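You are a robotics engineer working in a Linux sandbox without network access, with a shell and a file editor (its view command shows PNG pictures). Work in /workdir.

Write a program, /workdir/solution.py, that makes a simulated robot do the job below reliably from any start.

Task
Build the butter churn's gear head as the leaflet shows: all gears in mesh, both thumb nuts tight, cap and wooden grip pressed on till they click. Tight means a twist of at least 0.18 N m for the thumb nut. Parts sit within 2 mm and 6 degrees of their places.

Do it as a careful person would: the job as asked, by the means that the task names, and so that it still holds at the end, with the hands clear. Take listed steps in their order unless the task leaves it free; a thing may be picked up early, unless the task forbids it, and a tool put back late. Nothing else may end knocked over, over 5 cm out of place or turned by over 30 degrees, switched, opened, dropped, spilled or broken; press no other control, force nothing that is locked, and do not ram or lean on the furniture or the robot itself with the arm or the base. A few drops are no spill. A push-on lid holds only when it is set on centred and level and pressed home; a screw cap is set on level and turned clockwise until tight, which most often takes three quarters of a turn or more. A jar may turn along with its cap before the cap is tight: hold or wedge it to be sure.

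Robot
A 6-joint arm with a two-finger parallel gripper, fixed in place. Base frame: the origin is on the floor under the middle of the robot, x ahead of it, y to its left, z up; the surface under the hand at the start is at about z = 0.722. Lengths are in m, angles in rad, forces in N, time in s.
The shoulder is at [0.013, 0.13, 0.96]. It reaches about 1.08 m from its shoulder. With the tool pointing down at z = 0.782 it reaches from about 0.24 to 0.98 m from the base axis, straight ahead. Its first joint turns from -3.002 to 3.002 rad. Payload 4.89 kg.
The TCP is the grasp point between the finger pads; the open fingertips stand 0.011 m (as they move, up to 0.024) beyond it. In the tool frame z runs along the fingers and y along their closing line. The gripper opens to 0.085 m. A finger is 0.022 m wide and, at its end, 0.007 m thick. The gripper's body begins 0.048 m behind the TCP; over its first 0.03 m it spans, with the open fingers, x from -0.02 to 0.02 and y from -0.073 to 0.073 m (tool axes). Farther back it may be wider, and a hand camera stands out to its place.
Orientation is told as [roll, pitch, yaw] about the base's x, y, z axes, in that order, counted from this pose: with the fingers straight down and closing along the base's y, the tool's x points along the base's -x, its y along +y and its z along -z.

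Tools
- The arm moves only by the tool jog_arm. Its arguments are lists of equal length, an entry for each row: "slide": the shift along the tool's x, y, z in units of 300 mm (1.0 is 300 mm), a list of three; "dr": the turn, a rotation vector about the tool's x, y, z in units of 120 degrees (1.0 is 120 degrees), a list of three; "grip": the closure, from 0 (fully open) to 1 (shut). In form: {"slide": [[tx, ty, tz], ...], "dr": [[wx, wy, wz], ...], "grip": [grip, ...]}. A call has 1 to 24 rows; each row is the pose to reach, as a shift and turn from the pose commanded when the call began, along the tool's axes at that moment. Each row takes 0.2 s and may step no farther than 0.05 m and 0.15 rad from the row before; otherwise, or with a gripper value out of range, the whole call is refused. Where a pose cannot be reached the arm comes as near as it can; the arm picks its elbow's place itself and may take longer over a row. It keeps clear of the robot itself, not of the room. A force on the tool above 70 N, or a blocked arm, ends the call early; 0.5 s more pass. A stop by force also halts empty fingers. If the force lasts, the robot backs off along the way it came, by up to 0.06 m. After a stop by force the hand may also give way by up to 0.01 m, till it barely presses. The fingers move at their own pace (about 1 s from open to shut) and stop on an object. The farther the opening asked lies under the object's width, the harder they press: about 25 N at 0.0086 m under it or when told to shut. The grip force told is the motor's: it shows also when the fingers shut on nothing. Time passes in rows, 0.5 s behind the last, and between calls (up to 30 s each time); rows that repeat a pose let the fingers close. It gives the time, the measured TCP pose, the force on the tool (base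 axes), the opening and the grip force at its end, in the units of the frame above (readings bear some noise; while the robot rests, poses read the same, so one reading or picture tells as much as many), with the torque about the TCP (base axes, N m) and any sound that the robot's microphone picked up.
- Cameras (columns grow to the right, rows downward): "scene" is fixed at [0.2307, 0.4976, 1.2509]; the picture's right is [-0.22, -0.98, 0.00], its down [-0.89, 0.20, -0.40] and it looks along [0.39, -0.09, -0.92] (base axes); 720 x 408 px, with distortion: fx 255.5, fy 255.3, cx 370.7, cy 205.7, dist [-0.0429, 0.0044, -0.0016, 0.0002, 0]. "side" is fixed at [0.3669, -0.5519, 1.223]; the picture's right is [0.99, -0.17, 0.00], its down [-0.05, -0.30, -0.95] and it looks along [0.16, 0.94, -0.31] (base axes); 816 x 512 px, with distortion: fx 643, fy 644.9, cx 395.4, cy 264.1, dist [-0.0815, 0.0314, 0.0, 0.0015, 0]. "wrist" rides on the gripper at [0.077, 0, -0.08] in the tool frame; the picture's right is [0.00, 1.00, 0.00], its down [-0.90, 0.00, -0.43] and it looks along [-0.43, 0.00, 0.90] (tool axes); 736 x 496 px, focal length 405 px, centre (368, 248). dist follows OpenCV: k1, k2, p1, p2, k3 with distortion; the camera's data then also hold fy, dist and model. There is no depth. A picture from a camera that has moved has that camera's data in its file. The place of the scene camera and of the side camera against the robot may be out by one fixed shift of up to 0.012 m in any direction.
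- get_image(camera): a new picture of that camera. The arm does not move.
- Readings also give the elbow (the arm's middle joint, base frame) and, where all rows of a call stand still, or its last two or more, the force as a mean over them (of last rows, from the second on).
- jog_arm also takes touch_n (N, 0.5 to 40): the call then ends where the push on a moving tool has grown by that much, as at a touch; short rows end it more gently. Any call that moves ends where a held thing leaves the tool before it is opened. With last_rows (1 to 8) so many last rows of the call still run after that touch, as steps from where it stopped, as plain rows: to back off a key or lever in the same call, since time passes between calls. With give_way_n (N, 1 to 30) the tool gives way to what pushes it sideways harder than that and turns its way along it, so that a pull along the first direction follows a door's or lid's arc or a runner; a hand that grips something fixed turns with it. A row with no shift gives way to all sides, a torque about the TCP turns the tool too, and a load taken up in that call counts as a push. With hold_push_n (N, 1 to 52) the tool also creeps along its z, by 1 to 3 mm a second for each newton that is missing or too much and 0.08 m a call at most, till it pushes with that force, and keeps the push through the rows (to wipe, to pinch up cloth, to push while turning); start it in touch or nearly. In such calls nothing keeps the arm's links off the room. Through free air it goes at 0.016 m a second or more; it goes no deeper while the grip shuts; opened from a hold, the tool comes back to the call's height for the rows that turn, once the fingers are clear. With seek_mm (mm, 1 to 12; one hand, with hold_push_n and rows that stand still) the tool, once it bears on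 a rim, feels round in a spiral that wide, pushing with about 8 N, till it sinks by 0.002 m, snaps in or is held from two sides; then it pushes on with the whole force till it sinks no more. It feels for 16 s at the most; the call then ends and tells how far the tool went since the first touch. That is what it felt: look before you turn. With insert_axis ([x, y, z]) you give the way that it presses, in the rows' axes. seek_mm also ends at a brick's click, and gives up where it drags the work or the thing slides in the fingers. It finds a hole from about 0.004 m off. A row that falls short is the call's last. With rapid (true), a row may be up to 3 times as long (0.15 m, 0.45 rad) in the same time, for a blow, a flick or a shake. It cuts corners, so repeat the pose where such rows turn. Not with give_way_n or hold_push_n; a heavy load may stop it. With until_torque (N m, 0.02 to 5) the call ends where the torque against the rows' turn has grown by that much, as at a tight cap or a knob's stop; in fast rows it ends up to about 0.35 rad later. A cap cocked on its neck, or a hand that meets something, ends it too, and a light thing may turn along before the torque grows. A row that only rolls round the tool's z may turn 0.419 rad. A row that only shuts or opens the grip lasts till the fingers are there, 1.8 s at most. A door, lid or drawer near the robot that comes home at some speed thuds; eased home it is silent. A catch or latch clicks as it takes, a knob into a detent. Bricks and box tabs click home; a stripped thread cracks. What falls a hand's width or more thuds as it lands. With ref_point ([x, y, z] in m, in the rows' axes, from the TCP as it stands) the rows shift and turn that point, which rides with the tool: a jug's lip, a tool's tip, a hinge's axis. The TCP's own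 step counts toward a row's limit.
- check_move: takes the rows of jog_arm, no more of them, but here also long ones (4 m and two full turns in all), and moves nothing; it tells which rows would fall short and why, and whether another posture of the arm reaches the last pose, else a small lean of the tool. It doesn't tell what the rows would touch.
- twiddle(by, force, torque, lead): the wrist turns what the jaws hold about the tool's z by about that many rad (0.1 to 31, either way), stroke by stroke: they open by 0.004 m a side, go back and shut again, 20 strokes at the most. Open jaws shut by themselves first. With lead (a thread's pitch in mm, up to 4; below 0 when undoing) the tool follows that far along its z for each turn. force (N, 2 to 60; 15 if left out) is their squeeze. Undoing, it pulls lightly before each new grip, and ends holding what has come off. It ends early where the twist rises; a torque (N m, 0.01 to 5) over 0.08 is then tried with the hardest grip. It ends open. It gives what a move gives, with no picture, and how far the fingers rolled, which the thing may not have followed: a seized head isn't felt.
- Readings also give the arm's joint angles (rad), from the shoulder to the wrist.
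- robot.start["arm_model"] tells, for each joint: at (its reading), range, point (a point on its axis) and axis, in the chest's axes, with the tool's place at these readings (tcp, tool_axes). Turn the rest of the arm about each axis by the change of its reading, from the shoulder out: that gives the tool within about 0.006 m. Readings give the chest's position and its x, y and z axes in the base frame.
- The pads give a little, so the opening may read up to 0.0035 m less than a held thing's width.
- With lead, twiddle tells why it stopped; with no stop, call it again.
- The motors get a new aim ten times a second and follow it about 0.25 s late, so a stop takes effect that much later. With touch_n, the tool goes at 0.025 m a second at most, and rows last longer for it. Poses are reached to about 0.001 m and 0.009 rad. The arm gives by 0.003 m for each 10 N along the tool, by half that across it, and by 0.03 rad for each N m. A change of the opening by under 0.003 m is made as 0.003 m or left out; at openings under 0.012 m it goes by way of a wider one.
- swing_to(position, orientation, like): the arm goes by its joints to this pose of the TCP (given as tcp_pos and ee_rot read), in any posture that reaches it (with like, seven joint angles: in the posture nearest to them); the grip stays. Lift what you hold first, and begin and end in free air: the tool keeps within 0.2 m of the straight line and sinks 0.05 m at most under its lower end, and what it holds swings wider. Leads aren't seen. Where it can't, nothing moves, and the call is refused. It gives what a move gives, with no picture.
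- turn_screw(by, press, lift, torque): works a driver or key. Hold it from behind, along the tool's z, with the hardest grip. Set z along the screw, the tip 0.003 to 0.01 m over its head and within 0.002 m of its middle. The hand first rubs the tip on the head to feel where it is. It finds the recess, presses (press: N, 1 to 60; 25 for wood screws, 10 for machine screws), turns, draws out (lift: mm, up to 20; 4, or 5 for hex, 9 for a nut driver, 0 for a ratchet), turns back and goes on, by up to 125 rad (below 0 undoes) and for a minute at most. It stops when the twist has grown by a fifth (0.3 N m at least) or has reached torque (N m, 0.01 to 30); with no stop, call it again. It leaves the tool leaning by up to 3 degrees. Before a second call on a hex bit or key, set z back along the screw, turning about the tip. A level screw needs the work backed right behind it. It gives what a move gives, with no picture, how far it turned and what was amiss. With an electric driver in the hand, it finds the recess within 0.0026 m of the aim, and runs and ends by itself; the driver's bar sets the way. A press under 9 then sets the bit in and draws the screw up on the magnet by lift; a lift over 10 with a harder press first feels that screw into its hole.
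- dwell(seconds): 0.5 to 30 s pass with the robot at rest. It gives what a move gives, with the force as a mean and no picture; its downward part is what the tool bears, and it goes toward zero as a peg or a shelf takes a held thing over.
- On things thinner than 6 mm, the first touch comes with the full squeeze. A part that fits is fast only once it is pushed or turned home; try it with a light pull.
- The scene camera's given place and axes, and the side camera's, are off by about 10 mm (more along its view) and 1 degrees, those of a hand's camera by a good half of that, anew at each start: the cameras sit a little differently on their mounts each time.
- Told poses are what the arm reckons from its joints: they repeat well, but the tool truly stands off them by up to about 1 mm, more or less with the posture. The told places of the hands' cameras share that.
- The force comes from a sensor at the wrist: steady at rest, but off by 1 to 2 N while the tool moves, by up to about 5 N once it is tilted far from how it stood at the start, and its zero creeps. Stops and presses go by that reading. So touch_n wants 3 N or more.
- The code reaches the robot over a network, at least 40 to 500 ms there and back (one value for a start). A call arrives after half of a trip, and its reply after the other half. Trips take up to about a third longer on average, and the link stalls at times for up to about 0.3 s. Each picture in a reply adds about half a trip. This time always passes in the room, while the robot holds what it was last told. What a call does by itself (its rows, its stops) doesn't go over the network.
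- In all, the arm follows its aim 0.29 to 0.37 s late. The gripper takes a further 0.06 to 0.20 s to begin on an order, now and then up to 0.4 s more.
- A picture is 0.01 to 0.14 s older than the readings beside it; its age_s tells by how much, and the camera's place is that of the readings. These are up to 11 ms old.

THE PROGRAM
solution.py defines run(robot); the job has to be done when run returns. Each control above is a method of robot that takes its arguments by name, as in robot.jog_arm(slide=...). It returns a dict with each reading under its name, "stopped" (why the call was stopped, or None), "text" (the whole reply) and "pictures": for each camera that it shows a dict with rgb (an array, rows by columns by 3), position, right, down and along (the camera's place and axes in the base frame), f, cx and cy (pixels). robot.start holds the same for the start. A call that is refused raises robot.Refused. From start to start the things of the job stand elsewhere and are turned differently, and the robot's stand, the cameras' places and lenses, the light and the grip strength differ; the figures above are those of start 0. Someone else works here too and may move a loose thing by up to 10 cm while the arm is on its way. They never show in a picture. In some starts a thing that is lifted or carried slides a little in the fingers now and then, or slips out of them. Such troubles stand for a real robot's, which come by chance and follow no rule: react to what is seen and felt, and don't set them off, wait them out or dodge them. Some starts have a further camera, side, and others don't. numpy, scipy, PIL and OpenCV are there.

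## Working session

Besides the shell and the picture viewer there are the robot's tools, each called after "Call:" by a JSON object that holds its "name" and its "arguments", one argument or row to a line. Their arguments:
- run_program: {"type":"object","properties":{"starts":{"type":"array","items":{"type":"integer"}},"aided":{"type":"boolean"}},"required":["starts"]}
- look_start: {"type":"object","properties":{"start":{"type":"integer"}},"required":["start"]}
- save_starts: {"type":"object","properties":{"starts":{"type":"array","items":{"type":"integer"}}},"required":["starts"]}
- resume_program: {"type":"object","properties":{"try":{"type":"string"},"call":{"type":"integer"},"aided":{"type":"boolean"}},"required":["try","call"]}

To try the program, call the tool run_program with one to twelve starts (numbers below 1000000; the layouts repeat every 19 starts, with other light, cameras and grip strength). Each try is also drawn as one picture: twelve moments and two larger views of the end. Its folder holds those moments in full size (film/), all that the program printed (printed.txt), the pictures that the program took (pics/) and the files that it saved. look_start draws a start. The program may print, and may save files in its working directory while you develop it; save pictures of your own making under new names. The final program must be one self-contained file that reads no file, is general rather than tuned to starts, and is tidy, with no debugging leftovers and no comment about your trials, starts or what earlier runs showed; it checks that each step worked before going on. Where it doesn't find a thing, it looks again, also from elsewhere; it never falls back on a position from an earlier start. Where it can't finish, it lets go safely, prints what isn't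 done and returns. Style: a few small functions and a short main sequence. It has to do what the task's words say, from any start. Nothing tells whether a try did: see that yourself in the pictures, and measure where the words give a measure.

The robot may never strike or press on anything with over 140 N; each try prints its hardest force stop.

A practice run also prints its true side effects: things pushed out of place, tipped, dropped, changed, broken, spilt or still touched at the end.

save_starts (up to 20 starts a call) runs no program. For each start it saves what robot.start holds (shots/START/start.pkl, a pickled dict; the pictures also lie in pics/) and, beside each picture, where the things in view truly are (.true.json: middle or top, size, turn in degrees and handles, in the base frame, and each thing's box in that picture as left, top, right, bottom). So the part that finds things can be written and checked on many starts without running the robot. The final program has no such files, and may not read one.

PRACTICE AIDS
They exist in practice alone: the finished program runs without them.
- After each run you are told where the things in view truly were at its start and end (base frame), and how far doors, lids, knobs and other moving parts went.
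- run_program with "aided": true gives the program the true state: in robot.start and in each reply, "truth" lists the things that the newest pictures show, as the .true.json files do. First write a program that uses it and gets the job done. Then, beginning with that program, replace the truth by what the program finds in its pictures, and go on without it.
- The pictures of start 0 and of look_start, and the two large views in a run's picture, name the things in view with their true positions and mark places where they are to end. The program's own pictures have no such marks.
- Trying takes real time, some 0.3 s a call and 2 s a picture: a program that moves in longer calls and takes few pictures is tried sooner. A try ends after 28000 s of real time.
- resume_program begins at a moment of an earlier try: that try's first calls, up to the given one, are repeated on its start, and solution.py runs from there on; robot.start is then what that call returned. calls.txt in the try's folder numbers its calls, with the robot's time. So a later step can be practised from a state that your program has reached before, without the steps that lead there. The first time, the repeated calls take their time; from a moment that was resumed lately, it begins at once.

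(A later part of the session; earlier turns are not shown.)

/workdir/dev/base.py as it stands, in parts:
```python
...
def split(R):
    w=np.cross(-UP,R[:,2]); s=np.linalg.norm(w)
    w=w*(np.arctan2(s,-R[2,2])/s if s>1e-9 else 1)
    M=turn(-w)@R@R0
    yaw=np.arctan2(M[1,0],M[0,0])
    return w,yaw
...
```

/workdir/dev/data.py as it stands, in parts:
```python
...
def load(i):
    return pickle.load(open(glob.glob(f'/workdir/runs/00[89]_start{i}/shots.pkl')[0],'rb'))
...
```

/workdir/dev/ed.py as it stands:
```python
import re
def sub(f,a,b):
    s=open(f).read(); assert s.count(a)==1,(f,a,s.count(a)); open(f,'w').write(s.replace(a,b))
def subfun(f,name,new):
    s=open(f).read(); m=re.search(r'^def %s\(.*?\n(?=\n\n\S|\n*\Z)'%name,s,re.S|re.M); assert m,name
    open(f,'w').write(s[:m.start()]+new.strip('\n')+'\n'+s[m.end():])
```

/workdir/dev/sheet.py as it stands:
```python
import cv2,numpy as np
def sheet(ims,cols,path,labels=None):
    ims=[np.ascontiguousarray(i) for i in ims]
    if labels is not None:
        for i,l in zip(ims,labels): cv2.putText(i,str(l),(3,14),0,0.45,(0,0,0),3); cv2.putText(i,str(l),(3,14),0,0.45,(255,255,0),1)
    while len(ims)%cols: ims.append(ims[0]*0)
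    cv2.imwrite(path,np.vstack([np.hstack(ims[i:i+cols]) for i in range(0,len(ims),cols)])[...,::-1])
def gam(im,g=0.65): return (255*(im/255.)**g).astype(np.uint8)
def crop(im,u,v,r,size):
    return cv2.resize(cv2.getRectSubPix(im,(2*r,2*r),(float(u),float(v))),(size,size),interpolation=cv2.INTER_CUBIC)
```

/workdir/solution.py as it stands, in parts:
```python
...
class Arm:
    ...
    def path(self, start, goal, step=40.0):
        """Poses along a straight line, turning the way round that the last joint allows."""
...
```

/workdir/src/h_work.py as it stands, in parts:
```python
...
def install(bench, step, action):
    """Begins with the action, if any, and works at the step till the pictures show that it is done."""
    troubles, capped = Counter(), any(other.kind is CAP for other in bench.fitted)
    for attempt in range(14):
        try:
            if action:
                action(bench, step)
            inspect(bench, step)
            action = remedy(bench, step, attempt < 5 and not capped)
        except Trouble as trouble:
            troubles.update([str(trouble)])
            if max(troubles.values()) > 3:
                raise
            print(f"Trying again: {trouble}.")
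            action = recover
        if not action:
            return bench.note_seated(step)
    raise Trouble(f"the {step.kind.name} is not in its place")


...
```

Call:
{"name": "run_program", "arguments": {
  "starts": [1007,1008,1009,1010,1011,1012]
}}

```text
start 1007: the program ran to its end; ended at 1690 s after 607 calls; force stops 0; side effects: none; picture: runs/040_start1007/film.png
truly, at the start (base frame, m): gear case middle [0.602, 0.403, 0.778], turned -149.0 degrees; wide bush middle [0.522, 0.665, 0.737], turned -14.0 degrees; pinion middle [0.916, 0.188, 0.739], turned 101.0 degrees; collar middle [0.843, 0.176, 0.738], turned 72.0 degrees; pinion middle [0.51, 0.518, 0.739], turned 61.0 degrees; collar middle [0.846, 0.301, 0.738], turned -123.0 degrees; double gear middle [0.657, 0.653, 0.746], turned -110.0 degrees; drive gear middle [0.286, 0.735, 0.76], turned 111.0 degrees; pillar middle [0.765, 0.341, 0.747], turned 164.0 degrees; pillar middle [0.781, 0.594, 0.747], turned -135.0 degrees; bridge middle [0.865, 0.385, 0.746], turned -45.0 degrees; crank middle [0.358, 0.84, 0.749], turned 95.0 degrees; thumb nut middle [0.706, 0.32, 0.738], turned 148.0 degrees; thumb nut middle [0.743, 0.545, 0.738], turned -119.0 degrees; axle cap middle [0.451, 0.503, 0.735], turned -63.0 degrees; wooden grip middle [0.556, 0.78, 0.744], turned 85.0 degrees
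truly, at the end (base frame, m): gear case middle [0.602, 0.403, 0.778], turned -149.0 degrees; wide bush middle [0.648, 0.43, 0.757], turned -30.0 degrees; pinion middle [0.541, 0.367, 0.756], turned 145.0 degrees; collar middle [0.541, 0.367, 0.772], turned 111.0 degrees; pinion middle [0.567, 0.382, 0.757], turned 45.0 degrees; collar middle [0.567, 0.382, 0.773], turned -120.0 degrees; double gear middle [0.604, 0.404, 0.765], turned -96.0 degrees; drive gear middle [0.647, 0.429, 0.791], turned 122.0 degrees; pillar middle [0.692, 0.456, 0.768], turned 174.0 degrees; pillar middle [0.512, 0.349, 0.763], turned -148.0 degrees; bridge middle [0.601, 0.402, 0.784], turned -149.0 degrees; crank middle [0.612, 0.408, 0.821], turned -148.0 degrees; thumb nut middle [0.691, 0.456, 0.797], turned 152.0 degrees; thumb nut middle [0.511, 0.349, 0.792], turned -130.0 degrees; axle cap middle [0.646, 0.429, 0.829], turned -82.0 degrees; wooden grip middle [0.574, 0.384, 0.836], turned 3.0 degrees
Trying again: the arm stopped on its way (stopped in row 7: the held thing left the tool; the commanded pose is now the measured one).
The gear head is built.

start 1008: the program ran to its end; ended at 1716 s after 566 calls; force stops 0; side effects: none; picture: runs/040_start1008/film.png
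truly, at the start (base frame, m): gear case middle [0.564, 0.353, 0.779], turned -144.0 degrees; wide bush middle [0.666, 0.263, 0.737], turned 137.0 degrees; pinion middle [0.931, 0.048, 0.739], turned 43.0 degrees; collar middle [0.735, 0.093, 0.738], turned -96.0 degrees; pinion middle [0.788, 0.054, 0.739], turned 14.0 degrees; collar middle [0.631, 0.176, 0.729], turned 171.0 degrees; double gear middle [0.356, 0.6, 0.746], turned 46.0 degrees; drive gear middle [0.511, 0.689, 0.76], turned -36.0 degrees; pillar middle [0.942, 0.3, 0.747], turned -46.0 degrees; pillar middle [0.651, 0.216, 0.747], turned -123.0 degrees; bridge middle [0.901, 0.208, 0.746], turned -45.0 degrees; crank middle [0.598, 0.556, 0.749], turned -127.0 degrees; thumb nut middle [0.59, 0.224, 0.732], turned 61.0 degrees; thumb nut middle [0.999, 0.098, 0.738], turned -41.0 degrees; axle cap middle [0.356, 0.701, 0.739], turned 177.0 degrees; wooden grip middle [0.49, 0.58, 0.744], turned -31.0 degrees
truly, at the end (base frame, m): gear case middle [0.564, 0.353, 0.779], turned -144.0 degrees; wide bush middle [0.607, 0.384, 0.757], turned 151.0 degrees; pinion middle [0.506, 0.311, 0.757], turned 100.0 degrees; collar middle [0.506, 0.311, 0.773], turned -55.0 degrees; pinion middle [0.531, 0.329, 0.758], turned 41.0 degrees; collar middle [0.531, 0.329, 0.773], turned 155.0 degrees; double gear middle [0.565, 0.354, 0.766], turned 29.0 degrees; drive gear middle [0.606, 0.384, 0.791], turned -53.0 degrees; pillar middle [0.479, 0.291, 0.764], turned -26.0 degrees; pillar middle [0.648, 0.414, 0.768], turned -105.0 degrees; bridge middle [0.563, 0.352, 0.785], turned -144.0 degrees; crank middle [0.574, 0.359, 0.821], turned -143.0 degrees; thumb nut middle [0.648, 0.414, 0.797], turned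 40.0 degrees; thumb nut middle [0.478, 0.291, 0.793], turned -21.0 degrees; axle cap middle [0.606, 0.383, 0.829], turned 153.0 degrees; wooden grip middle [0.538, 0.332, 0.837], turned 49.0 degrees
The gear head is built.

start 1009: the program ran to its end; ended at 1873 s after 621 calls; force stops 0; side effects: none; picture: runs/040_start1009/film.png
truly, at the start (base frame, m): gear case middle [0.589, 0.422, 0.781], turned 142.0 degrees; wide bush middle [0.377, 0.639, 0.737], turned 165.0 degrees; pinion middle [0.567, 0.176, 0.735], turned 156.0 degrees; collar middle [0.77, 0.16, 0.738], turned -132.0 degrees; pinion middle [0.78, 0.02, 0.739], turned 98.0 degrees; collar middle [0.853, 0.091, 0.738], turned -93.0 degrees; double gear middle [0.34, 0.49, 0.746], turned -63.0 degrees; drive gear middle [0.37, 0.746, 0.76], turned -133.0 degrees; pillar middle [0.59, 0.287, 0.747], turned 168.0 degrees; pillar middle [0.685, 0.198, 0.747], turned -163.0 degrees; bridge middle [0.81, 0.235, 0.746], turned -45.0 degrees; crank middle [0.244, 0.586, 0.749], turned 42.0 degrees; thumb nut middle [0.827, 0.314, 0.738], turned 129.0 degrees; thumb nut middle [0.872, 0.284, 0.738], turned 39.0 degrees; axle cap middle [0.708, 0.444, 0.739], turned -81.0 degrees; wooden grip middle [0.359, 0.386, 0.741], turned -92.0 degrees
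truly, at the end (base frame, m): gear case middle [0.589, 0.422, 0.781], turned 142.0 degrees; wide bush middle [0.631, 0.389, 0.758], turned 66.0 degrees; pinion middle [0.557, 0.446, 0.76], turned 100.0 degrees; collar middle [0.557, 0.446, 0.776], turned -111.0 degrees; pinion middle [0.533, 0.466, 0.76], turned 72.0 degrees; collar middle [0.534, 0.466, 0.776], turned -128.0 degrees; double gear middle [0.591, 0.42, 0.767], turned -135.0 degrees; drive gear middle [0.63, 0.388, 0.792], turned 142.0 degrees; pillar middle [0.671, 0.356, 0.768], turned 112.0 degrees; pillar middle [0.506, 0.487, 0.768], turned 158.0 degrees; bridge middle [0.588, 0.422, 0.787], turned 141.0 degrees; crank middle [0.599, 0.414, 0.823], turned 142.0 degrees; thumb nut middle [0.671, 0.356, 0.797], turned 44.0 degrees; thumb nut middle [0.507, 0.487, 0.797], turned -29.0 degrees; axle cap middle [0.63, 0.389, 0.83], turned -135.0 degrees; wooden grip middle [0.564, 0.441, 0.839], turned -134.0 degrees
Trying again: the arm stopped on its way (stopped in row 6: the held thing left the tool; the commanded pose is now the measured one).
Trying again: the fingers missed the collar.
The gear head is built.

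start 1010: the program ran to its end; ended at 1949 s after 660 calls; force stops 0; side effects: none; picture: runs/040_start1010/film.png
truly, at the start (base frame, m): gear case middle [0.632, 0.42, 0.781], turned -45.0 degrees; wide bush middle [0.536, 0.395, 0.737], turned 53.0 degrees; pinion middle [0.647, 0.165, 0.736], turned 88.0 degrees; collar middle [0.58, 0.227, 0.729], turned 57.0 degrees; pinion middle [0.772, 0.047, 0.738], turned -149.0 degrees; collar middle [0.714, 0.095, 0.729], turned 51.0 degrees; double gear middle [0.292, 0.588, 0.746], turned 34.0 degrees; drive gear middle [0.445, 0.453, 0.76], turned 32.0 degrees; pillar middle [0.803, 0.218, 0.747], turned -71.0 degrees; pillar middle [0.802, 0.115, 0.747], turned -92.0 degrees; bridge middle [0.865, 0.243, 0.746], turned -45.0 degrees; crank middle [0.225, 0.632, 0.749], turned -134.0 degrees; thumb nut middle [0.902, 0.277, 0.738], turned -126.0 degrees; thumb nut middle [0.858, 0.333, 0.738], turned 1.0 degrees; axle cap middle [0.409, 0.674, 0.739], turned 180.0 degrees; wooden grip middle [0.333, 0.482, 0.74], turned -167.0 degrees
truly, at the end (base frame, m): gear case middle [0.632, 0.42, 0.781], turned -45.0 degrees; wide bush middle [0.595, 0.458, 0.758], turned -22.0 degrees; pinion middle [0.66, 0.391, 0.76], turned -1.0 degrees; collar middle [0.661, 0.392, 0.776], turned -34.0 degrees; pinion middle [0.682, 0.37, 0.76], turned 172.0 degrees; collar middle [0.682, 0.37, 0.776], turned -44.0 degrees; double gear middle [0.63, 0.422, 0.767], turned -80.0 degrees; drive gear middle [0.595, 0.458, 0.792], turned -45.0 degrees; pillar middle [0.558, 0.495, 0.768], turned -117.0 degrees; pillar middle [0.706, 0.346, 0.768], turned -145.0 degrees; bridge middle [0.632, 0.42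, 0.787], turned -45.0 degrees; crank middle [0.623, 0.429, 0.823], turned -45.0 degrees; thumb nut middle [0.706, 0.346, 0.797], turned 152.0 degrees; thumb nut middle [0.558, 0.494, 0.797], turned -75.0 degrees; axle cap middle [0.595, 0.458, 0.83], turned 90.0 degrees; wooden grip middle [0.655, 0.398, 0.839], turned -154.0 degrees
Trying again: the arm stopped on its way (stopped in row 6: the held thing left the tool; the commanded pose is now the measured one).
Trying again: the arm stopped on its way (stopped in row 6: the held thing left the tool; the commanded pose is now the measured one).
Trying again: the arm stopped on its way (stopped in row 6: the held thing left the tool; the commanded pose is now the measured one).
Trying again: the arm stopped on its way (stopped in row 6: the held thing left the tool; the commanded pose is now the measured one).
The gear head is built.

start 1011: the program ran to its end; ended at 1854 s after 580 calls; force stops 0; side effects: none; picture: runs/040_start1011/film.png
truly, at the start (base frame, m): gear case middle [0.64, 0.48, 0.781], turned -52.0 degrees; wide bush middle [0.507, 0.662, 0.737], turned -124.0 degrees; pinion middle [0.711, 0.177, 0.739], turned 132.0 degrees; collar middle [0.947, 0.129, 0.738], turned 84.0 degrees; pinion middle [0.9, 0.35, 0.739], turned 22.0 degrees; collar middle [0.964, 0.323, 0.738], turned 47.0 degrees; double gear middle [0.341, 0.57, 0.746], turned -68.0 degrees; drive gear middle [0.307, 0.7, 0.76], turned 180.0 degrees; pillar middle [0.748, 0.317, 0.747], turned -61.0 degrees; pillar middle [0.989, 0.241, 0.747], turned -67.0 degrees; bridge middle [0.892, 0.269, 0.746], turned -46.0 degrees; crank middle [0.467, 0.78, 0.749], turned -166.0 degrees; thumb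 nut middle [0.564, 0.395, 0.738], turned 148.0 degrees; thumb nut middle [0.872, 0.126, 0.738], turned 82.0 degrees; axle cap middle [0.44, 0.575, 0.739], turned 109.0 degrees; wooden grip middle [0.614, 0.69, 0.744], turned 6.0 degrees
truly, at the end (base frame, m): gear case middle [0.641, 0.48, 0.781], turned -52.0 degrees; wide bush middle [0.608, 0.522, 0.758], turned 133.0 degrees; pinion middle [0.684, 0.425, 0.76], turned 99.0 degrees; collar middle [0.684, 0.425, 0.776], turned 32.0 degrees; pinion middle [0.666, 0.448, 0.76], turned -36.0 degrees; collar middle [0.665, 0.448, 0.776], turned -17.0 degrees; double gear middle [0.639, 0.482, 0.767], turned -170.0 degrees; drive gear middle [0.608, 0.522, 0.792], turned 39.0 degrees; pillar middle [0.576, 0.563, 0.768], turned -116.0 degrees; pillar middle [0.705, 0.398, 0.768], turned -124.0 degrees; bridge middle [0.641, 0.48, 0.787], turned -52.0 degrees; crank middle [0.633, 0.49, 0.823], turned -51.0 degrees; thumb nut middle [0.576, 0.563, 0.797], turned 48.0 degrees; thumb nut middle [0.705, 0.397, 0.797], turned 12.0 degrees; axle cap middle [0.608, 0.522, 0.83], turned 12.0 degrees; wooden grip middle [0.661, 0.455, 0.839], turned 125.0 degrees
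Trying again: the fingers missed the wide bush.
The gear head is built.

start 1012: the program ran to its end; ended at 1901 s after 682 calls; force stops 0; side effects: none; picture: runs/040_start1012/film.png
truly, at the start (base frame, m): gear case middle [0.564, 0.397, 0.781], turned -134.0 degrees; wide bush middle [0.585, 0.579, 0.737], turned -96.0 degrees; pinion middle [0.554, 0.259, 0.739], turned -148.0 degrees; collar middle [0.786, 0.334, 0.738], turned -67.0 degrees; pinion middle [0.858, 0.061, 0.739], turned 40.0 degrees; collar middle [0.578, 0.152, 0.73], turned -46.0 degrees; double gear middle [0.367, 0.466, 0.746], turned 63.0 degrees; drive gear middle [0.185, 0.652, 0.76], turned 46.0 degrees; pillar middle [0.885, 0.25, 0.747], turned 133.0 degrees; pillar middle [0.733, 0.023, 0.747], turned -88.0 degrees; bridge middle [0.795, 0.243, 0.746], turned -45.0 degrees; crank middle [0.282, 0.746, 0.749], turned 136.0 degrees; thumb nut middle [0.643, 0.233, 0.738], turned -17.0 degrees; thumb nut middle [0.635, 0.105, 0.73], turned 30.0 degrees; axle cap middle [0.352, 0.561, 0.739], turned -60.0 degrees; wooden grip middle [0.214, 0.565, 0.744], turned -152.0 degrees
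truly, at the end (base frame, m): gear case middle [0.565, 0.398, 0.781], turned -134.0 degrees; wide bush middle [0.602, 0.436, 0.758], turned -103.0 degrees; pinion middle [0.537, 0.368, 0.76], turned -126.0 degrees; collar middle [0.537, 0.368, 0.776], turned -42.0 degrees; pinion middle [0.515, 0.347, 0.76], turned 106.0 degrees; collar middle [0.515, 0.347, 0.776], turned -43.0 degrees; double gear middle [0.566, 0.4, 0.767], turned 69.0 degrees; drive gear middle [0.602, 0.436, 0.792], turned 46.0 degrees; pillar middle [0.638, 0.473, 0.768], turned 162.0 degrees; pillar middle [0.491, 0.322, 0.768], turned -27.0 degrees; bridge middle [0.565, 0.398, 0.787], turned -134.0 degrees; crank middle [0.574, 0.407, 0.823], turned -134.0 degrees; thumb nut middle [0.638, 0.473, 0.797], turned -4.0 degrees; thumb nut middle [0.491, 0.322, 0.797], turned 44.0 degrees; axle cap middle [0.602, 0.436, 0.83], turned -59.0 degrees; wooden grip middle [0.543, 0.374, 0.839], turned 59.0 degrees
Trying again: the arm stopped on its way (stopped in row 6: the held thing left the tool; the commanded pose is now the measured one).
Trying again: the arm stopped on its way (stopped in row 6: the held thing left the tool; the commanded pose is now the measured one).
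Trying again: the arm stopped on its way (stopped in row 6: the held thing left the tool; the commanded pose is now the measured one).
The gear head is built.
```

```bash
cd /workdir; ls runs/040_start1010/ runs/040_start1010/film; ls runs/040_start1010/pics | head -6; ls runs/040_start1010/pics | wc -l; cat runs/040_start1010/pics/$(ls runs/040_start1010/pics | grep json | sed -n 30p) | head -c 900; echo; sed -n 60,110p runs/040_start1010/calls.txt | tr '\n' ';'; cat dev/pv.py; du -sh runs
```

```text
runs/040_start1010/:
calls.txt
film
film.png
pics
printed.txt
solution.py

runs/040_start1010/film:
00_0s.png
01_52s.png
02_131s.png
03_212s.png
04_299s.png
05_418s.png
06_650s.png
07_891s.png
08_1105s.png
09_1346s.png
10_1722s.png
11_1949s.png
000_scene.json
000_scene.png
000_side.json
000_side.png
000_wrist.json
000_wrist.png
370
{"position": [0.5395, 0.5127, 0.948], "right": [0.7042, 0.71, 0.0035], "down": [0.6363, -0.6332, 0.4407], "along": [0.3151, -0.308, -0.8977], "f": 404.6, "cx": 368.0, "cy": 248.0, "age_s": 0.095}
60 170.1 s jog_arm;61 174.1 s jog_arm;62 174.5 s get_image;63 176.6 s jog_arm;64 176.9 s get_image;65 178.6 s jog_arm;66 184.3 s jog_arm;67 190.1 s jog_arm;68 192.2 s jog_arm;69 194.0 s jog_arm;70 196.1 s jog_arm;71 198.5 s jog_arm;72 201.5 s jog_arm;73 201.9 s get_image;74 206.9 s jog_arm;75 207.3 s get_image;76 209.0 s jog_arm;77 212.2 s jog_arm;78 212.6 s get_image;79 217.2 s jog_arm;80 217.6 s get_image;81 225.1 s jog_arm;82 226.8 s jog_arm;83 227.1 s get_image;84 229.2 s jog_arm;85 230.6 s jog_arm;86 233.0 s jog_arm;87 234.9 s jog_arm;88 237.1 s jog_arm;89 239.2 s jog_arm;90 241.4 s jog_arm;91 244.6 s jog_arm;92 244.9 s get_image;93 249.5 s jog_arm;94 249.9 s get_image;95 254.8 s jog_arm;96 257.6 s jog_arm;97 258.0 s get_image;98 262.9 s jog_arm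;99 263.4 s get_image;100 265.1 s jog_arm;101 267.5 s jog_arm;102 267.9 s get_image;103 272.5 s jog_arm;104 272.8 s get_image;105 282.6 s jog_arm;106 286.2 s jog_arm;107 286.5 s get_image;108 291.1 s jog_arm;109 291.5 s get_image;110 299.0 s jog_arm;"""pv.py RUN scale first_call count  -> pics/t.png from the run's own pictures"""
import sys,glob,cv2,re
from sheet import *
run,k,first,n=sys.argv[1],float(sys.argv[2]),int(sys.argv[3]),int(sys.argv[4])
fs=sorted((int(re.findall(r'(\d+)_wrist',f)[0]),f) for f in glob.glob(f'/workdir/runs/{run}/pics/*_wrist.png'))
fs=[x for x in fs if x[0]>=first][:n]
sheet([cv2.resize(gam(cv2.imread(f)[...,::-1],.8),None,fx=k,fy=k,interpolation=cv2.INTER_AREA)[::-1,::-1] for _,f in fs],min(n,int(2.1/k)),'/workdir/pics/t.png',[c for c,_ in fs])
4.2G	runs
```

View /workdir/runs/040_start1010/film.png

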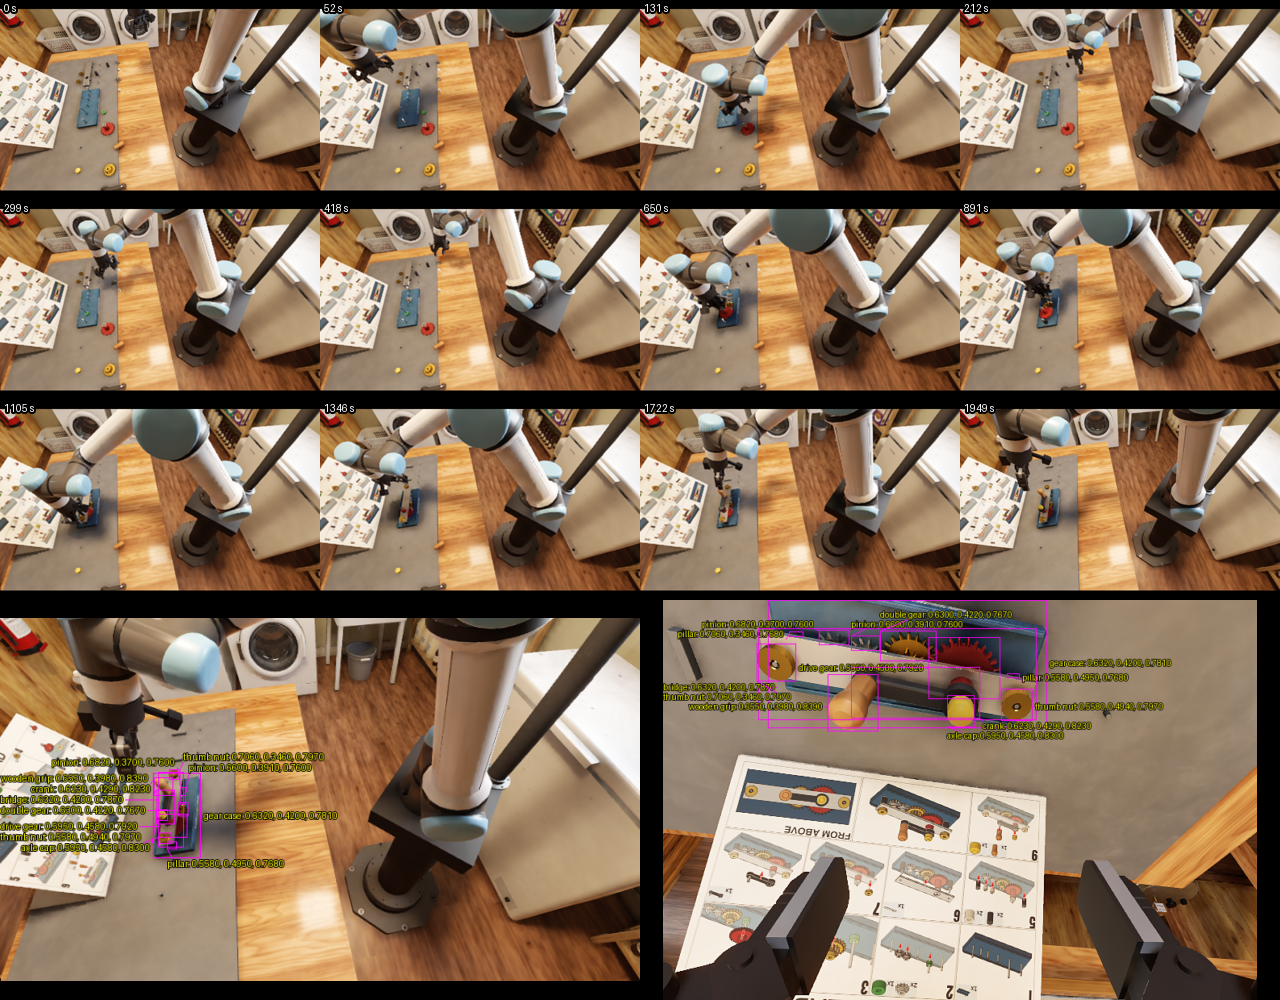

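```bash
cd /workdir; cat > dev/slips.py <<'E'
"""slips.py RUN...: the last look before each recovery, as a sheet"""
import sys,glob,json,re,cv2,numpy as np
from sheet import *
ims,labels=[],[]
for run in sys.argv[1:]:
    T={int(l.split()[0]):float(l.split()[1]) for l in open(f'runs/{run}/calls.txt')}
    P=sorted((int(re.findall(r'(\d+)_wrist',f)[0]),json.load(open(f))['position'],f) for f in glob.glob(f'runs/{run}/pics/*_wrist.json'))
    for k in range(24,len(P)-3):
        if P[k][1][2]>1.07 and P[k+1][1][2]>1.07 and P[k-1][1][2]<1.02 and P[k+2][1][2]<1.05:
            ims.append(cv2.resize(gam(cv2.imread(P[k-1][2].replace('json','png'))[...,::-1],.8),None,fx=.4,fy=.4,interpolation=cv2.INTER_AREA)[::-1,::-1]); labels.append('%s #%d'%(run[9:],P[k-1][0]))
sheet(ims,5,'/workdir/pics/t.png',labels)
E
./py dev/slips.py 040_start1007 040_start1009 040_start1010 040_start1011 040_start1012
```

```text
(no output)
```

View /workdir/pics/t.png

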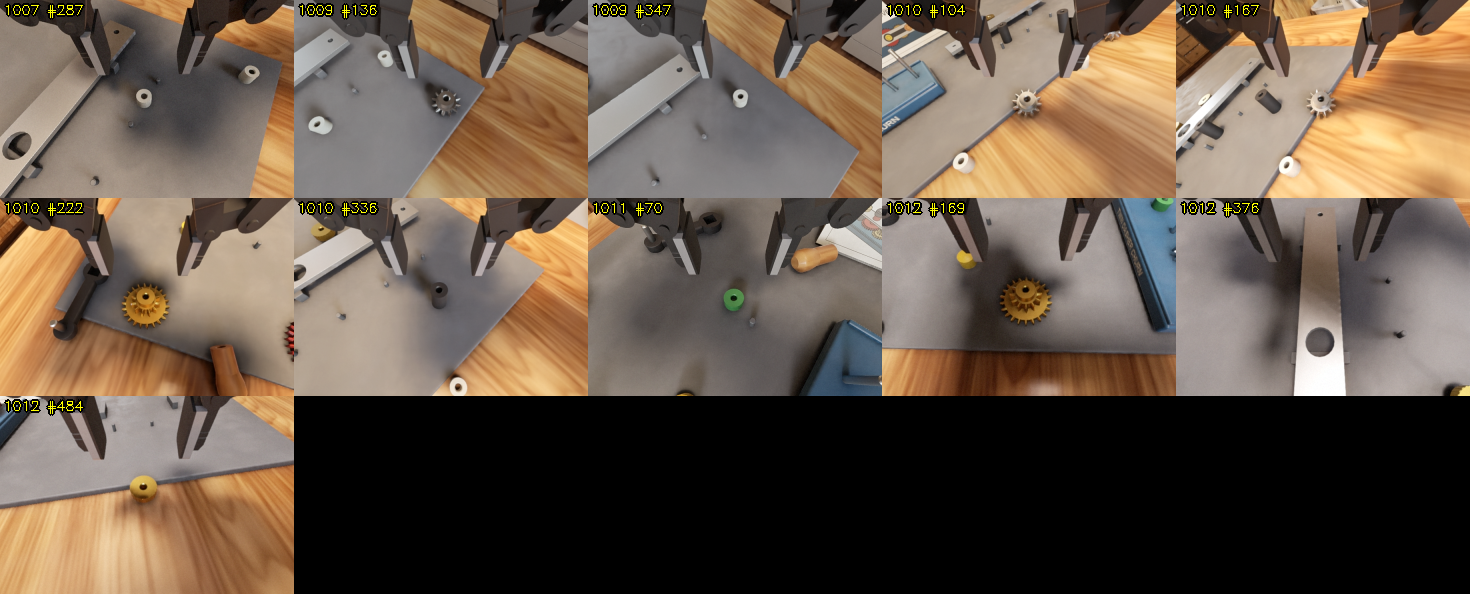

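```bash
cd /workdir; python - <<'E'
import sys; sys.path.insert(0,'dev')
from ed import *
sub('src/h_work.py','for attempt in range(14):','for attempt in range(20):')
sub('src/h_work.py','if max(troubles.values()) > 3:','if max(troubles.values()) > 5:')
E
./build; md5sum solution.py; rm -f runs/03[89]*/shots.pkl; rm -rf runs/0[0-2]*/pics
```

```text
86f6e06a0ac5560c7d5a3bf3dce66dc8  solution.py
```

Call:
{"name": "run_program", "arguments": {
  "starts": [1013,1014,1015,1016,1017,1018]
}}

```text
start 1013: the program ran to its end; ended at 1515 s after 577 calls; force stops 0; side effects: none; picture: runs/041_start1013/film.png
truly, at the start (base frame, m): gear case middle [0.559, 0.432, 0.781], turned -153.0 degrees; wide bush middle [0.479, 0.269, 0.732], turned 143.0 degrees; pinion middle [0.696, 0.191, 0.739], turned -21.0 degrees; collar middle [0.738, 0.068, 0.738], turned 52.0 degrees; pinion middle [0.835, 0.108, 0.739], turned -32.0 degrees; collar middle [0.621, 0.118, 0.729], turned -114.0 degrees; double gear middle [0.439, 0.669, 0.746], turned -51.0 degrees; drive gear middle [0.205, 0.676, 0.76], turned 33.0 degrees; pillar middle [0.37, 0.485, 0.747], turned -149.0 degrees; pillar middle [0.812, 0.312, 0.747], turned 69.0 degrees; bridge middle [0.771, 0.275, 0.746], turned -45.0 degrees; crank middle [0.254, 0.761, 0.749], turned -25.0 degrees; thumb nut middle [0.761, 0.413, 0.738], turned -17.0 degrees; thumb nut middle [0.572, 0.194, 0.738], turned 122.0 degrees; axle cap middle [0.572, 0.613, 0.739], turned 125.0 degrees; wooden grip middle [0.351, 0.73, 0.744], turned -166.0 degrees
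truly, at the end (base frame, m): gear case middle [0.559, 0.432, 0.781], turned -153.0 degrees; wide bush middle [0.607, 0.456, 0.758], turned 132.0 degrees; pinion middle [0.523, 0.413, 0.76], turned -15.0 degrees; collar middle [0.496, 0.4, 0.776], turned 86.0 degrees; pinion middle [0.496, 0.4, 0.76], turned 17.0 degrees; collar middle [0.523, 0.414, 0.776], turned -143.0 degrees; double gear middle [0.561, 0.433, 0.767], turned -70.0 degrees; drive gear middle [0.607, 0.456, 0.792], turned 27.0 degrees; pillar middle [0.653, 0.479, 0.768], turned -166.0 degrees; pillar middle [0.466, 0.385, 0.768], turned 80.0 degrees; bridge middle [0.559, 0.432, 0.787], turned -153.0 degrees; crank middle [0.571, 0.437, 0.823], turned -153.0 degrees; thumb nut middle [0.653, 0.479, 0.797], turned -21.0 degrees; thumb nut middle [0.465, 0.385, 0.797], turned 135.0 degrees; axle cap middle [0.607, 0.456, 0.83], turned 107.0 degrees; wooden grip middle [0.531, 0.417, 0.839], turned -13.0 degrees
The gear head is built.

start 1014: the program ran to its end; ended at 1485 s after 563 calls; force stops 0; side effects: none; picture: runs/041_start1014/film.png
truly, at the start (base frame, m): gear case middle [0.508, 0.414, 0.779], turned -158.0 degrees; wide bush middle [0.476, 0.673, 0.737], turned 56.0 degrees; pinion middle [0.95, 0.258, 0.739], turned -14.0 degrees; collar middle [0.879, 0.16, 0.738], turned -131.0 degrees; pinion middle [0.752, 0.489, 0.739], turned -154.0 degrees; collar middle [0.811, 0.21, 0.738], turned 149.0 degrees; double gear middle [0.366, 0.493, 0.746], turned 21.0 degrees; drive gear middle [0.432, 0.739, 0.76], turned -112.0 degrees; pillar middle [0.622, 0.349, 0.747], turned -35.0 degrees; pillar middle [0.646, 0.559, 0.747], turned 2.0 degrees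; bridge middle [0.86, 0.262, 0.746], turned -44.0 degrees; crank middle [0.27, 0.717, 0.749], turned -125.0 degrees; thumb nut middle [0.854, 0.03, 0.738], turned -8.0 degrees; thumb nut middle [0.596, 0.291, 0.738], turned 94.0 degrees; axle cap middle [0.721, 0.43, 0.739], turned -69.0 degrees; wooden grip middle [0.224, 0.588, 0.741], turned -92.0 degrees
truly, at the end (base frame, m): gear case middle [0.508, 0.414, 0.779], turned -158.0 degrees; wide bush middle [0.557, 0.433, 0.757], turned 30.0 degrees; pinion middle [0.442, 0.388, 0.757], turned 7.0 degrees; collar middle [0.442, 0.387, 0.773], turned -110.0 degrees; pinion middle [0.47, 0.399, 0.758], turned -154.0 degrees; collar middle [0.47, 0.398, 0.774], turned -145.0 degrees; double gear middle [0.51, 0.415, 0.766], turned -8.0 degrees; drive gear middle [0.557, 0.433, 0.791], turned -158.0 degrees; pillar middle [0.605, 0.453, 0.768], turned -27.0 degrees; pillar middle [0.41, 0.375, 0.764], turned -7.0 degrees; bridge middle [0.507, 0.413, 0.785], turned -158.0 degrees; crank middle [0.519, 0.418, 0.822], turned -158.0 degrees; thumb nut middle [0.41, 0.374, 0.793], turned 8.0 degrees; thumb nut middle [0.605, 0.452, 0.797], turned 86.0 degrees; axle cap middle [0.556, 0.433, 0.829], turned -77.0 degrees; wooden grip middle [0.477, 0.401, 0.837], turned -31.0 degrees
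The gear head is built.

start 1015: the program ran to its end; ended at 1693 s after 605 calls; force stops 0; side effects: none; picture: runs/041_start1015/film.png
truly, at the start (base frame, m): gear case middle [0.502, 0.467, 0.781], turned -122.0 degrees; wide bush middle [0.675, 0.356, 0.737], turned -36.0 degrees; pinion middle [0.831, 0.097, 0.739], turned -149.0 degrees; collar middle [0.642, 0.198, 0.738], turned 24.0 degrees; pinion middle [0.753, 0.474, 0.739], turned 63.0 degrees; collar middle [0.651, 0.381, 0.738], turned -156.0 degrees; double gear middle [0.346, 0.607, 0.746], turned -10.0 degrees; drive gear middle [0.444, 0.75, 0.76], turned 62.0 degrees; pillar middle [0.795, 0.426, 0.747], turned -118.0 degrees; pillar middle [0.675, 0.539, 0.747], turned -44.0 degrees; bridge middle [0.83, 0.279, 0.746], turned -45.0 degrees; crank middle [0.238, 0.737, 0.749], turned 36.0 degrees; thumb nut middle [0.605, 0.269, 0.738], turned -154.0 degrees; thumb nut middle [0.579, 0.231, 0.73], turned 127.0 degrees; axle cap middle [0.232, 0.576, 0.73], turned 131.0 degrees; wooden grip middle [0.655, 0.462, 0.744], turned 158.0 degrees
truly, at the end (base frame, m): gear case middle [0.502, 0.467, 0.781], turned -122.0 degrees; wide bush middle [0.53, 0.512, 0.758], turned 24.0 degrees; pinion middle [0.464, 0.407, 0.76], turned -92.0 degrees; collar middle [0.464, 0.407, 0.776], turned 82.0 degrees; pinion middle [0.48, 0.433, 0.76], turned 101.0 degrees; collar middle [0.481, 0.433, 0.776], turned -114.0 degrees; double gear middle [0.503, 0.469, 0.767], turned -8.0 degrees; drive gear middle [0.53, 0.512, 0.792], turned 58.0 degrees; pillar middle [0.446, 0.378, 0.768], turned -76.0 degrees; pillar middle [0.558, 0.556, 0.768], turned -14.0 degrees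; bridge middle [0.502, 0.466, 0.787], turned -122.0 degrees; crank middle [0.509, 0.478, 0.823], turned -122.0 degrees; thumb nut middle [0.558, 0.556, 0.797], turned -128.0 degrees; thumb nut middle [0.446, 0.378, 0.797], turned 153.0 degrees; axle cap middle [0.53, 0.512, 0.83], turned 144.0 degrees; wooden grip middle [0.485, 0.44, 0.839], turned 16.0 degrees
The gear head is built.

start 1016: the program ran to its end; ended at 1860 s after 602 calls; force stops 0; side effects: none; picture: runs/041_start1016/film.png
truly, at the start (base frame, m): gear case middle [0.605, 0.439, 0.781], turned -45.0 degrees; wide bush middle [0.579, 0.658, 0.737], turned -166.0 degrees; pinion middle [0.715, 0.48, 0.739], turned -102.0 degrees; collar middle [0.798, 0.439, 0.738], turned -118.0 degrees; pinion middle [0.866, 0.339, 0.739], turned -53.0 degrees; collar middle [0.89, 0.288, 0.738], turned 37.0 degrees; double gear middle [0.45, 0.352, 0.744], turned 3.0 degrees; drive gear middle [0.239, 0.559, 0.757], turned 163.0 degrees; pillar middle [0.777, 0.129, 0.747], turned 58.0 degrees; pillar middle [0.641, 0.548, 0.747], turned 141.0 degrees; bridge middle [0.838, 0.26, 0.746], turned -45.0 degrees; crank middle [0.364, 0.758, 0.749], turned -172.0 degrees; thumb nut middle [0.712, 0.132, 0.738], turned 68.0 degrees; thumb nut middle [0.595, 0.296, 0.738], turned 43.0 degrees; axle cap middle [0.551, 0.382, 0.739], turned -167.0 degrees; wooden grip middle [0.415, 0.421, 0.744], turned -131.0 degrees
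truly, at the end (base frame, m): gear case middle [0.605, 0.438, 0.781], turned -45.0 degrees; wide bush middle [0.568, 0.476, 0.758], turned 96.0 degrees; pinion middle [0.634, 0.409, 0.76], turned 168.0 degrees; collar middle [0.634, 0.409, 0.776], turned 171.0 degrees; pinion middle [0.655, 0.387, 0.76], turned -101.0 degrees; collar middle [0.655, 0.387, 0.776], turned -19.0 degrees; double gear middle [0.603, 0.439, 0.767], turned -52.0 degrees; drive gear middle [0.568, 0.476, 0.792], turned 45.0 degrees; pillar middle [0.679, 0.363, 0.768], turned 13.0 degrees; pillar middle [0.531, 0.513, 0.768], turned 77.0 degrees; bridge middle [0.606, 0.438, 0.787], turned -45.0 degrees; crank middle [0.597, 0.448, 0.823], turned -45.0 degrees; thumb nut middle [0.679, 0.363, 0.797], turned 7.0 degrees; thumb nut middle [0.532, 0.513, 0.797], turned -31.0 degrees; axle cap middle [0.568, 0.476, 0.83], turned 118.0 degrees; wooden grip middle [0.629, 0.416, 0.839], turned -141.0 degrees
The gear head is built.

start 1017: the program ran to its end; ended at 3649 s after 1363 calls; force stops 0; side effects: none; picture: runs/041_start1017/film.png
truly, at the start (base frame, m): gear case middle [0.566, 0.556, 0.781], turned -21.0 degrees; wide bush middle [0.169, 0.695, 0.737], turned 3.0 degrees; pinion middle [0.777, 0.252, 0.739], turned 37.0 degrees; collar middle [0.595, 0.27, 0.738], turned 163.0 degrees; pinion middle [0.481, 0.334, 0.737], turned 86.0 degrees; collar middle [0.576, 0.312, 0.738], turned -114.0 degrees; double gear middle [0.405, 0.753, 0.746], turned -101.0 degrees; drive gear middle [0.405, 0.482, 0.76], turned 123.0 degrees; pillar middle [0.822, 0.158, 0.747], turned -116.0 degrees; pillar middle [0.54, 0.243, 0.731], turned -46.0 degrees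; bridge middle [0.759, 0.349, 0.746], turned -45.0 degrees; crank middle [0.105, 0.735, 0.749], turned 46.0 degrees; thumb nut middle [0.797, 0.394, 0.738], turned -99.0 degrees; thumb nut middle [0.645, 0.298, 0.738], turned -153.0 degrees; axle cap middle [0.525, 0.372, 0.739], turned 3.0 degrees; wooden grip middle [0.319, 0.838, 0.744], turned 129.0 degrees
truly, at the end (base frame, m): gear case middle [0.566, 0.556, 0.781], turned -21.0 degrees; wide bush middle [0.516, 0.575, 0.758], turned -93.0 degrees; pinion middle [0.632, 0.53, 0.76], turned -15.0 degrees; collar middle [0.632, 0.53, 0.776], turned 127.0 degrees; pinion middle [0.604, 0.542, 0.76], turned 41.0 degrees; collar middle [0.603, 0.542, 0.776], turned -150.0 degrees; double gear middle [0.564, 0.557, 0.767], turned -159.0 degrees; drive gear middle [0.516, 0.575, 0.792], turned 75.0 degrees; pillar middle [0.663, 0.518, 0.768], turned -133.0 degrees; pillar middle [0.468, 0.593, 0.768], turned 177.0 degrees; bridge middle [0.567, 0.556, 0.802], turned -21.0 degrees; crank middle [0.105, 0.735, 0.749], turned 46.0 degrees; thumb nut middle [0.797, 0.394, 0.738], turned -99.0 degrees; thumb nut middle [0.645, 0.298, 0.738], turned -153.0 degrees; axle cap middle [0.525, 0.372, 0.739], turned 3.0 degrees; wooden grip middle [0.314, 0.834, 0.744], turned -152.0 degrees
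Trying again: the fingers missed the pinion.
Trying again: the bridge is nowhere to be seen.
Trying again: the bridge is nowhere to be seen.
Trying again: the bridge is nowhere to be seen.
Trying again: the bridge is nowhere to be seen.
Trying again: the bridge is nowhere to be seen.
Stopped: the bridge is nowhere to be seen. Not done: bridge, thumb nut, thumb nut, crank, wooden grip, axle cap.

start 1018: the program ran to its end; ended at 1884 s after 685 calls; force stops 0; side effects: none; picture: runs/041_start1018/film.png
truly, at the start (base frame, m): gear case middle [0.453, 0.392, 0.779], turned -131.0 degrees; wide bush middle [0.692, 0.374, 0.737], turned -96.0 degrees; pinion middle [0.684, 0.442, 0.739], turned 155.0 degrees; collar middle [0.702, 0.015, 0.73], turned 144.0 degrees; pinion middle [0.577, 0.17, 0.739], turned 154.0 degrees; collar middle [0.695, 0.199, 0.738], turned -153.0 degrees; double gear middle [0.588, 0.517, 0.746], turned -128.0 degrees; drive gear middle [0.302, 0.507, 0.76], turned 68.0 degrees; pillar middle [0.563, 0.271, 0.747], turned 145.0 degrees; pillar middle [0.717, 0.148, 0.747], turned -9.0 degrees; bridge middle [0.81, 0.215, 0.746], turned -45.0 degrees; crank middle [0.335, 0.697, 0.749], turned -136.0 degrees; thumb nut middle [0.772, 0.35, 0.738], turned -12.0 degrees; thumb nut middle [0.773, -0.003, 0.738], turned -141.0 degrees; axle cap middle [0.183, 0.633, 0.739], turned 125.0 degrees; wooden grip middle [0.601, 0.369, 0.744], turned 115.0 degrees
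truly, at the end (base frame, m): gear case middle [0.452, 0.392, 0.779], turned -131.0 degrees; wide bush middle [0.487, 0.433, 0.757], turned -62.0 degrees; pinion middle [0.425, 0.362, 0.758], turned 167.0 degrees; collar middle [0.406, 0.338, 0.773], turned 56.0 degrees; pinion middle [0.406, 0.338, 0.758], turned -138.0 degrees; collar middle [0.426, 0.362, 0.774], turned -102.0 degrees; double gear middle [0.453, 0.394, 0.766], turned -107.0 degrees; drive gear middle [0.486, 0.432, 0.791], turned 50.0 degrees; pillar middle [0.521, 0.472, 0.768], turned -179.0 degrees; pillar middle [0.384, 0.313, 0.764], turned 42.0 degrees; bridge middle [0.452, 0.391, 0.785], turned -131.0 degrees; crank middle [0.46, 0.401, 0.821], turned -130.0 degrees; thumb nut middle [0.52, 0.471, 0.797], turned 5.0 degrees; thumb nut middle [0.383, 0.312, 0.793], turned -88.0 degrees; axle cap middle [0.486, 0.431, 0.829], turned 113.0 degrees; wooden grip middle [0.431, 0.366, 0.837], turned 57.0 degrees
Trying again: the arm stopped on its way (stopped in row 7: the held thing left the tool; the commanded pose is now the measured one).
Trying again: the fingers missed the double gear.
Trying again: the crank does not find its pin.
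Trying again: the arm stopped on its way (out of reach).
Trying again: the arm stopped on its way (out of reach).
The gear head is built.
```

```bash
cd /workdir; sed -n 345,400p runs/041_start1017/calls.txt | tr '\n' ';'; ./py dev/pv.py 041_start1017 0.5 345 12
```

```text
345 739.8 s get_image;346 741.7 s jog_arm;347 741.8 s get_image;348 743.4 s jog_arm;349 746.7 s jog_arm;350 748.0 s jog_arm;351 749.9 s jog_arm;352 752.2 s jog_arm;353 754.6 s jog_arm;354 754.7 s get_image;355 759.3 s jog_arm;356 759.4 s get_image;357 761.6 s jog_arm;358 764.2 s jog_arm;359 764.3 s get_image;360 768.5 s jog_arm;361 768.6 s get_image;362 772.2 s jog_arm;363 774.0 s jog_arm;364 774.1 s get_image;365 775.3 s jog_arm;366 776.4 s jog_arm;367 778.7 s jog_arm;368 780.3 s jog_arm;369 782.2 s jog_arm;370 785.3 s jog_arm;371 785.4 s get_image;372 787.4 s jog_arm;373 787.5 s get_image;374 789.9 s jog_arm;375 790.0 s get_image;376 791.4 s jog_arm;377 796.9 s jog_arm;378 800.0 s jog_arm;379 801.3 s jog_arm;380 803.2 s jog_arm;381 804.9 s jog_arm;382 807.1 s jog_arm;383 807.2 s get_image;384 811.8 s jog_arm;385 811.9 s get_image;386 817.4 s jog_arm;387 819.1 s jog_arm;388 819.2 s get_image;389 820.5 s jog_arm;390 821.6 s jog_arm;391 823.7 s jog_arm;392 825.4 s jog_arm;393 827.3 s jog_arm;394 828.9 s jog_arm;395 829.0 s get_image;396 830.9 s jog_arm;397 832.1 s jog_arm;398 832.2 s get_image;399 834.6 s jog_arm;400 834.7 s get_image;
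```

View /workdir/pics/t.png

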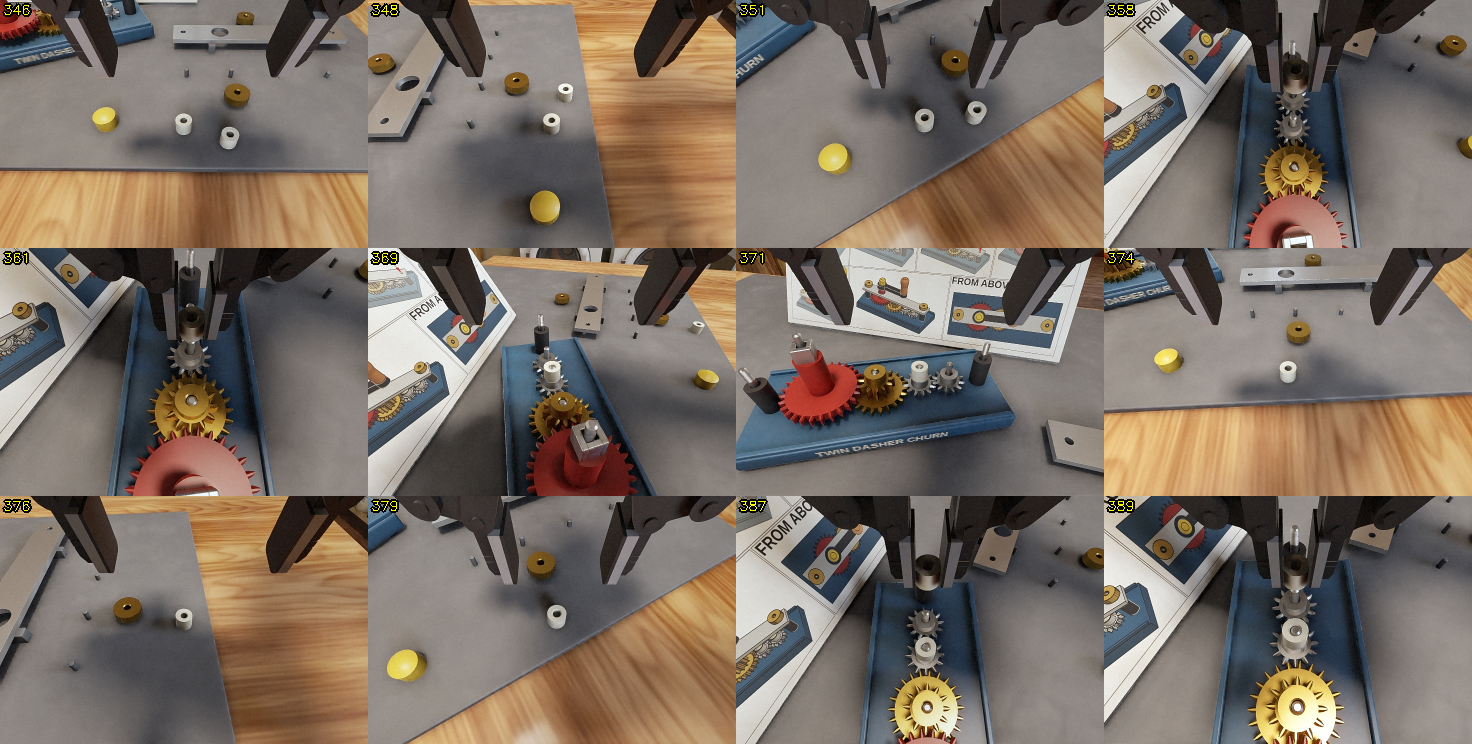

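```bash
cd /workdir; sed -n 400,440p runs/041_start1017/calls.txt | tr '\n' ';'; ./py dev/pv.py 041_start1017 0.66 400 9
```

```text
400 834.7 s get_image;401 836.1 s jog_arm;402 841.6 s jog_arm;403 843.2 s jog_arm;404 844.5 s jog_arm;405 846.4 s jog_arm;406 848.1 s jog_arm;407 850.3 s jog_arm;408 850.4 s get_image;409 855.0 s jog_arm;410 855.1 s get_image;411 857.7 s jog_arm;412 861.8 s jog_arm;413 862.9 s jog_arm;414 863.0 s get_image;415 865.3 s jog_arm;416 866.4 s jog_arm;417 866.5 s get_image;418 868.7 s jog_arm;419 869.9 s jog_arm;420 870.0 s get_image;421 872.2 s jog_arm;422 873.3 s jog_arm;423 873.4 s get_image;424 875.6 s jog_arm;425 875.8 s get_image;426 878.0 s jog_arm;427 879.1 s jog_arm;428 879.2 s get_image;429 881.4 s jog_arm;430 881.5 s get_image;431 884.0 s jog_arm;432 885.1 s jog_arm;433 885.2 s get_image;434 887.6 s jog_arm;435 888.7 s jog_arm;436 888.9 s get_image;437 891.3 s jog_arm;438 892.4 s jog_arm;439 892.5 s get_image;440 894.9 s jog_arm;
```

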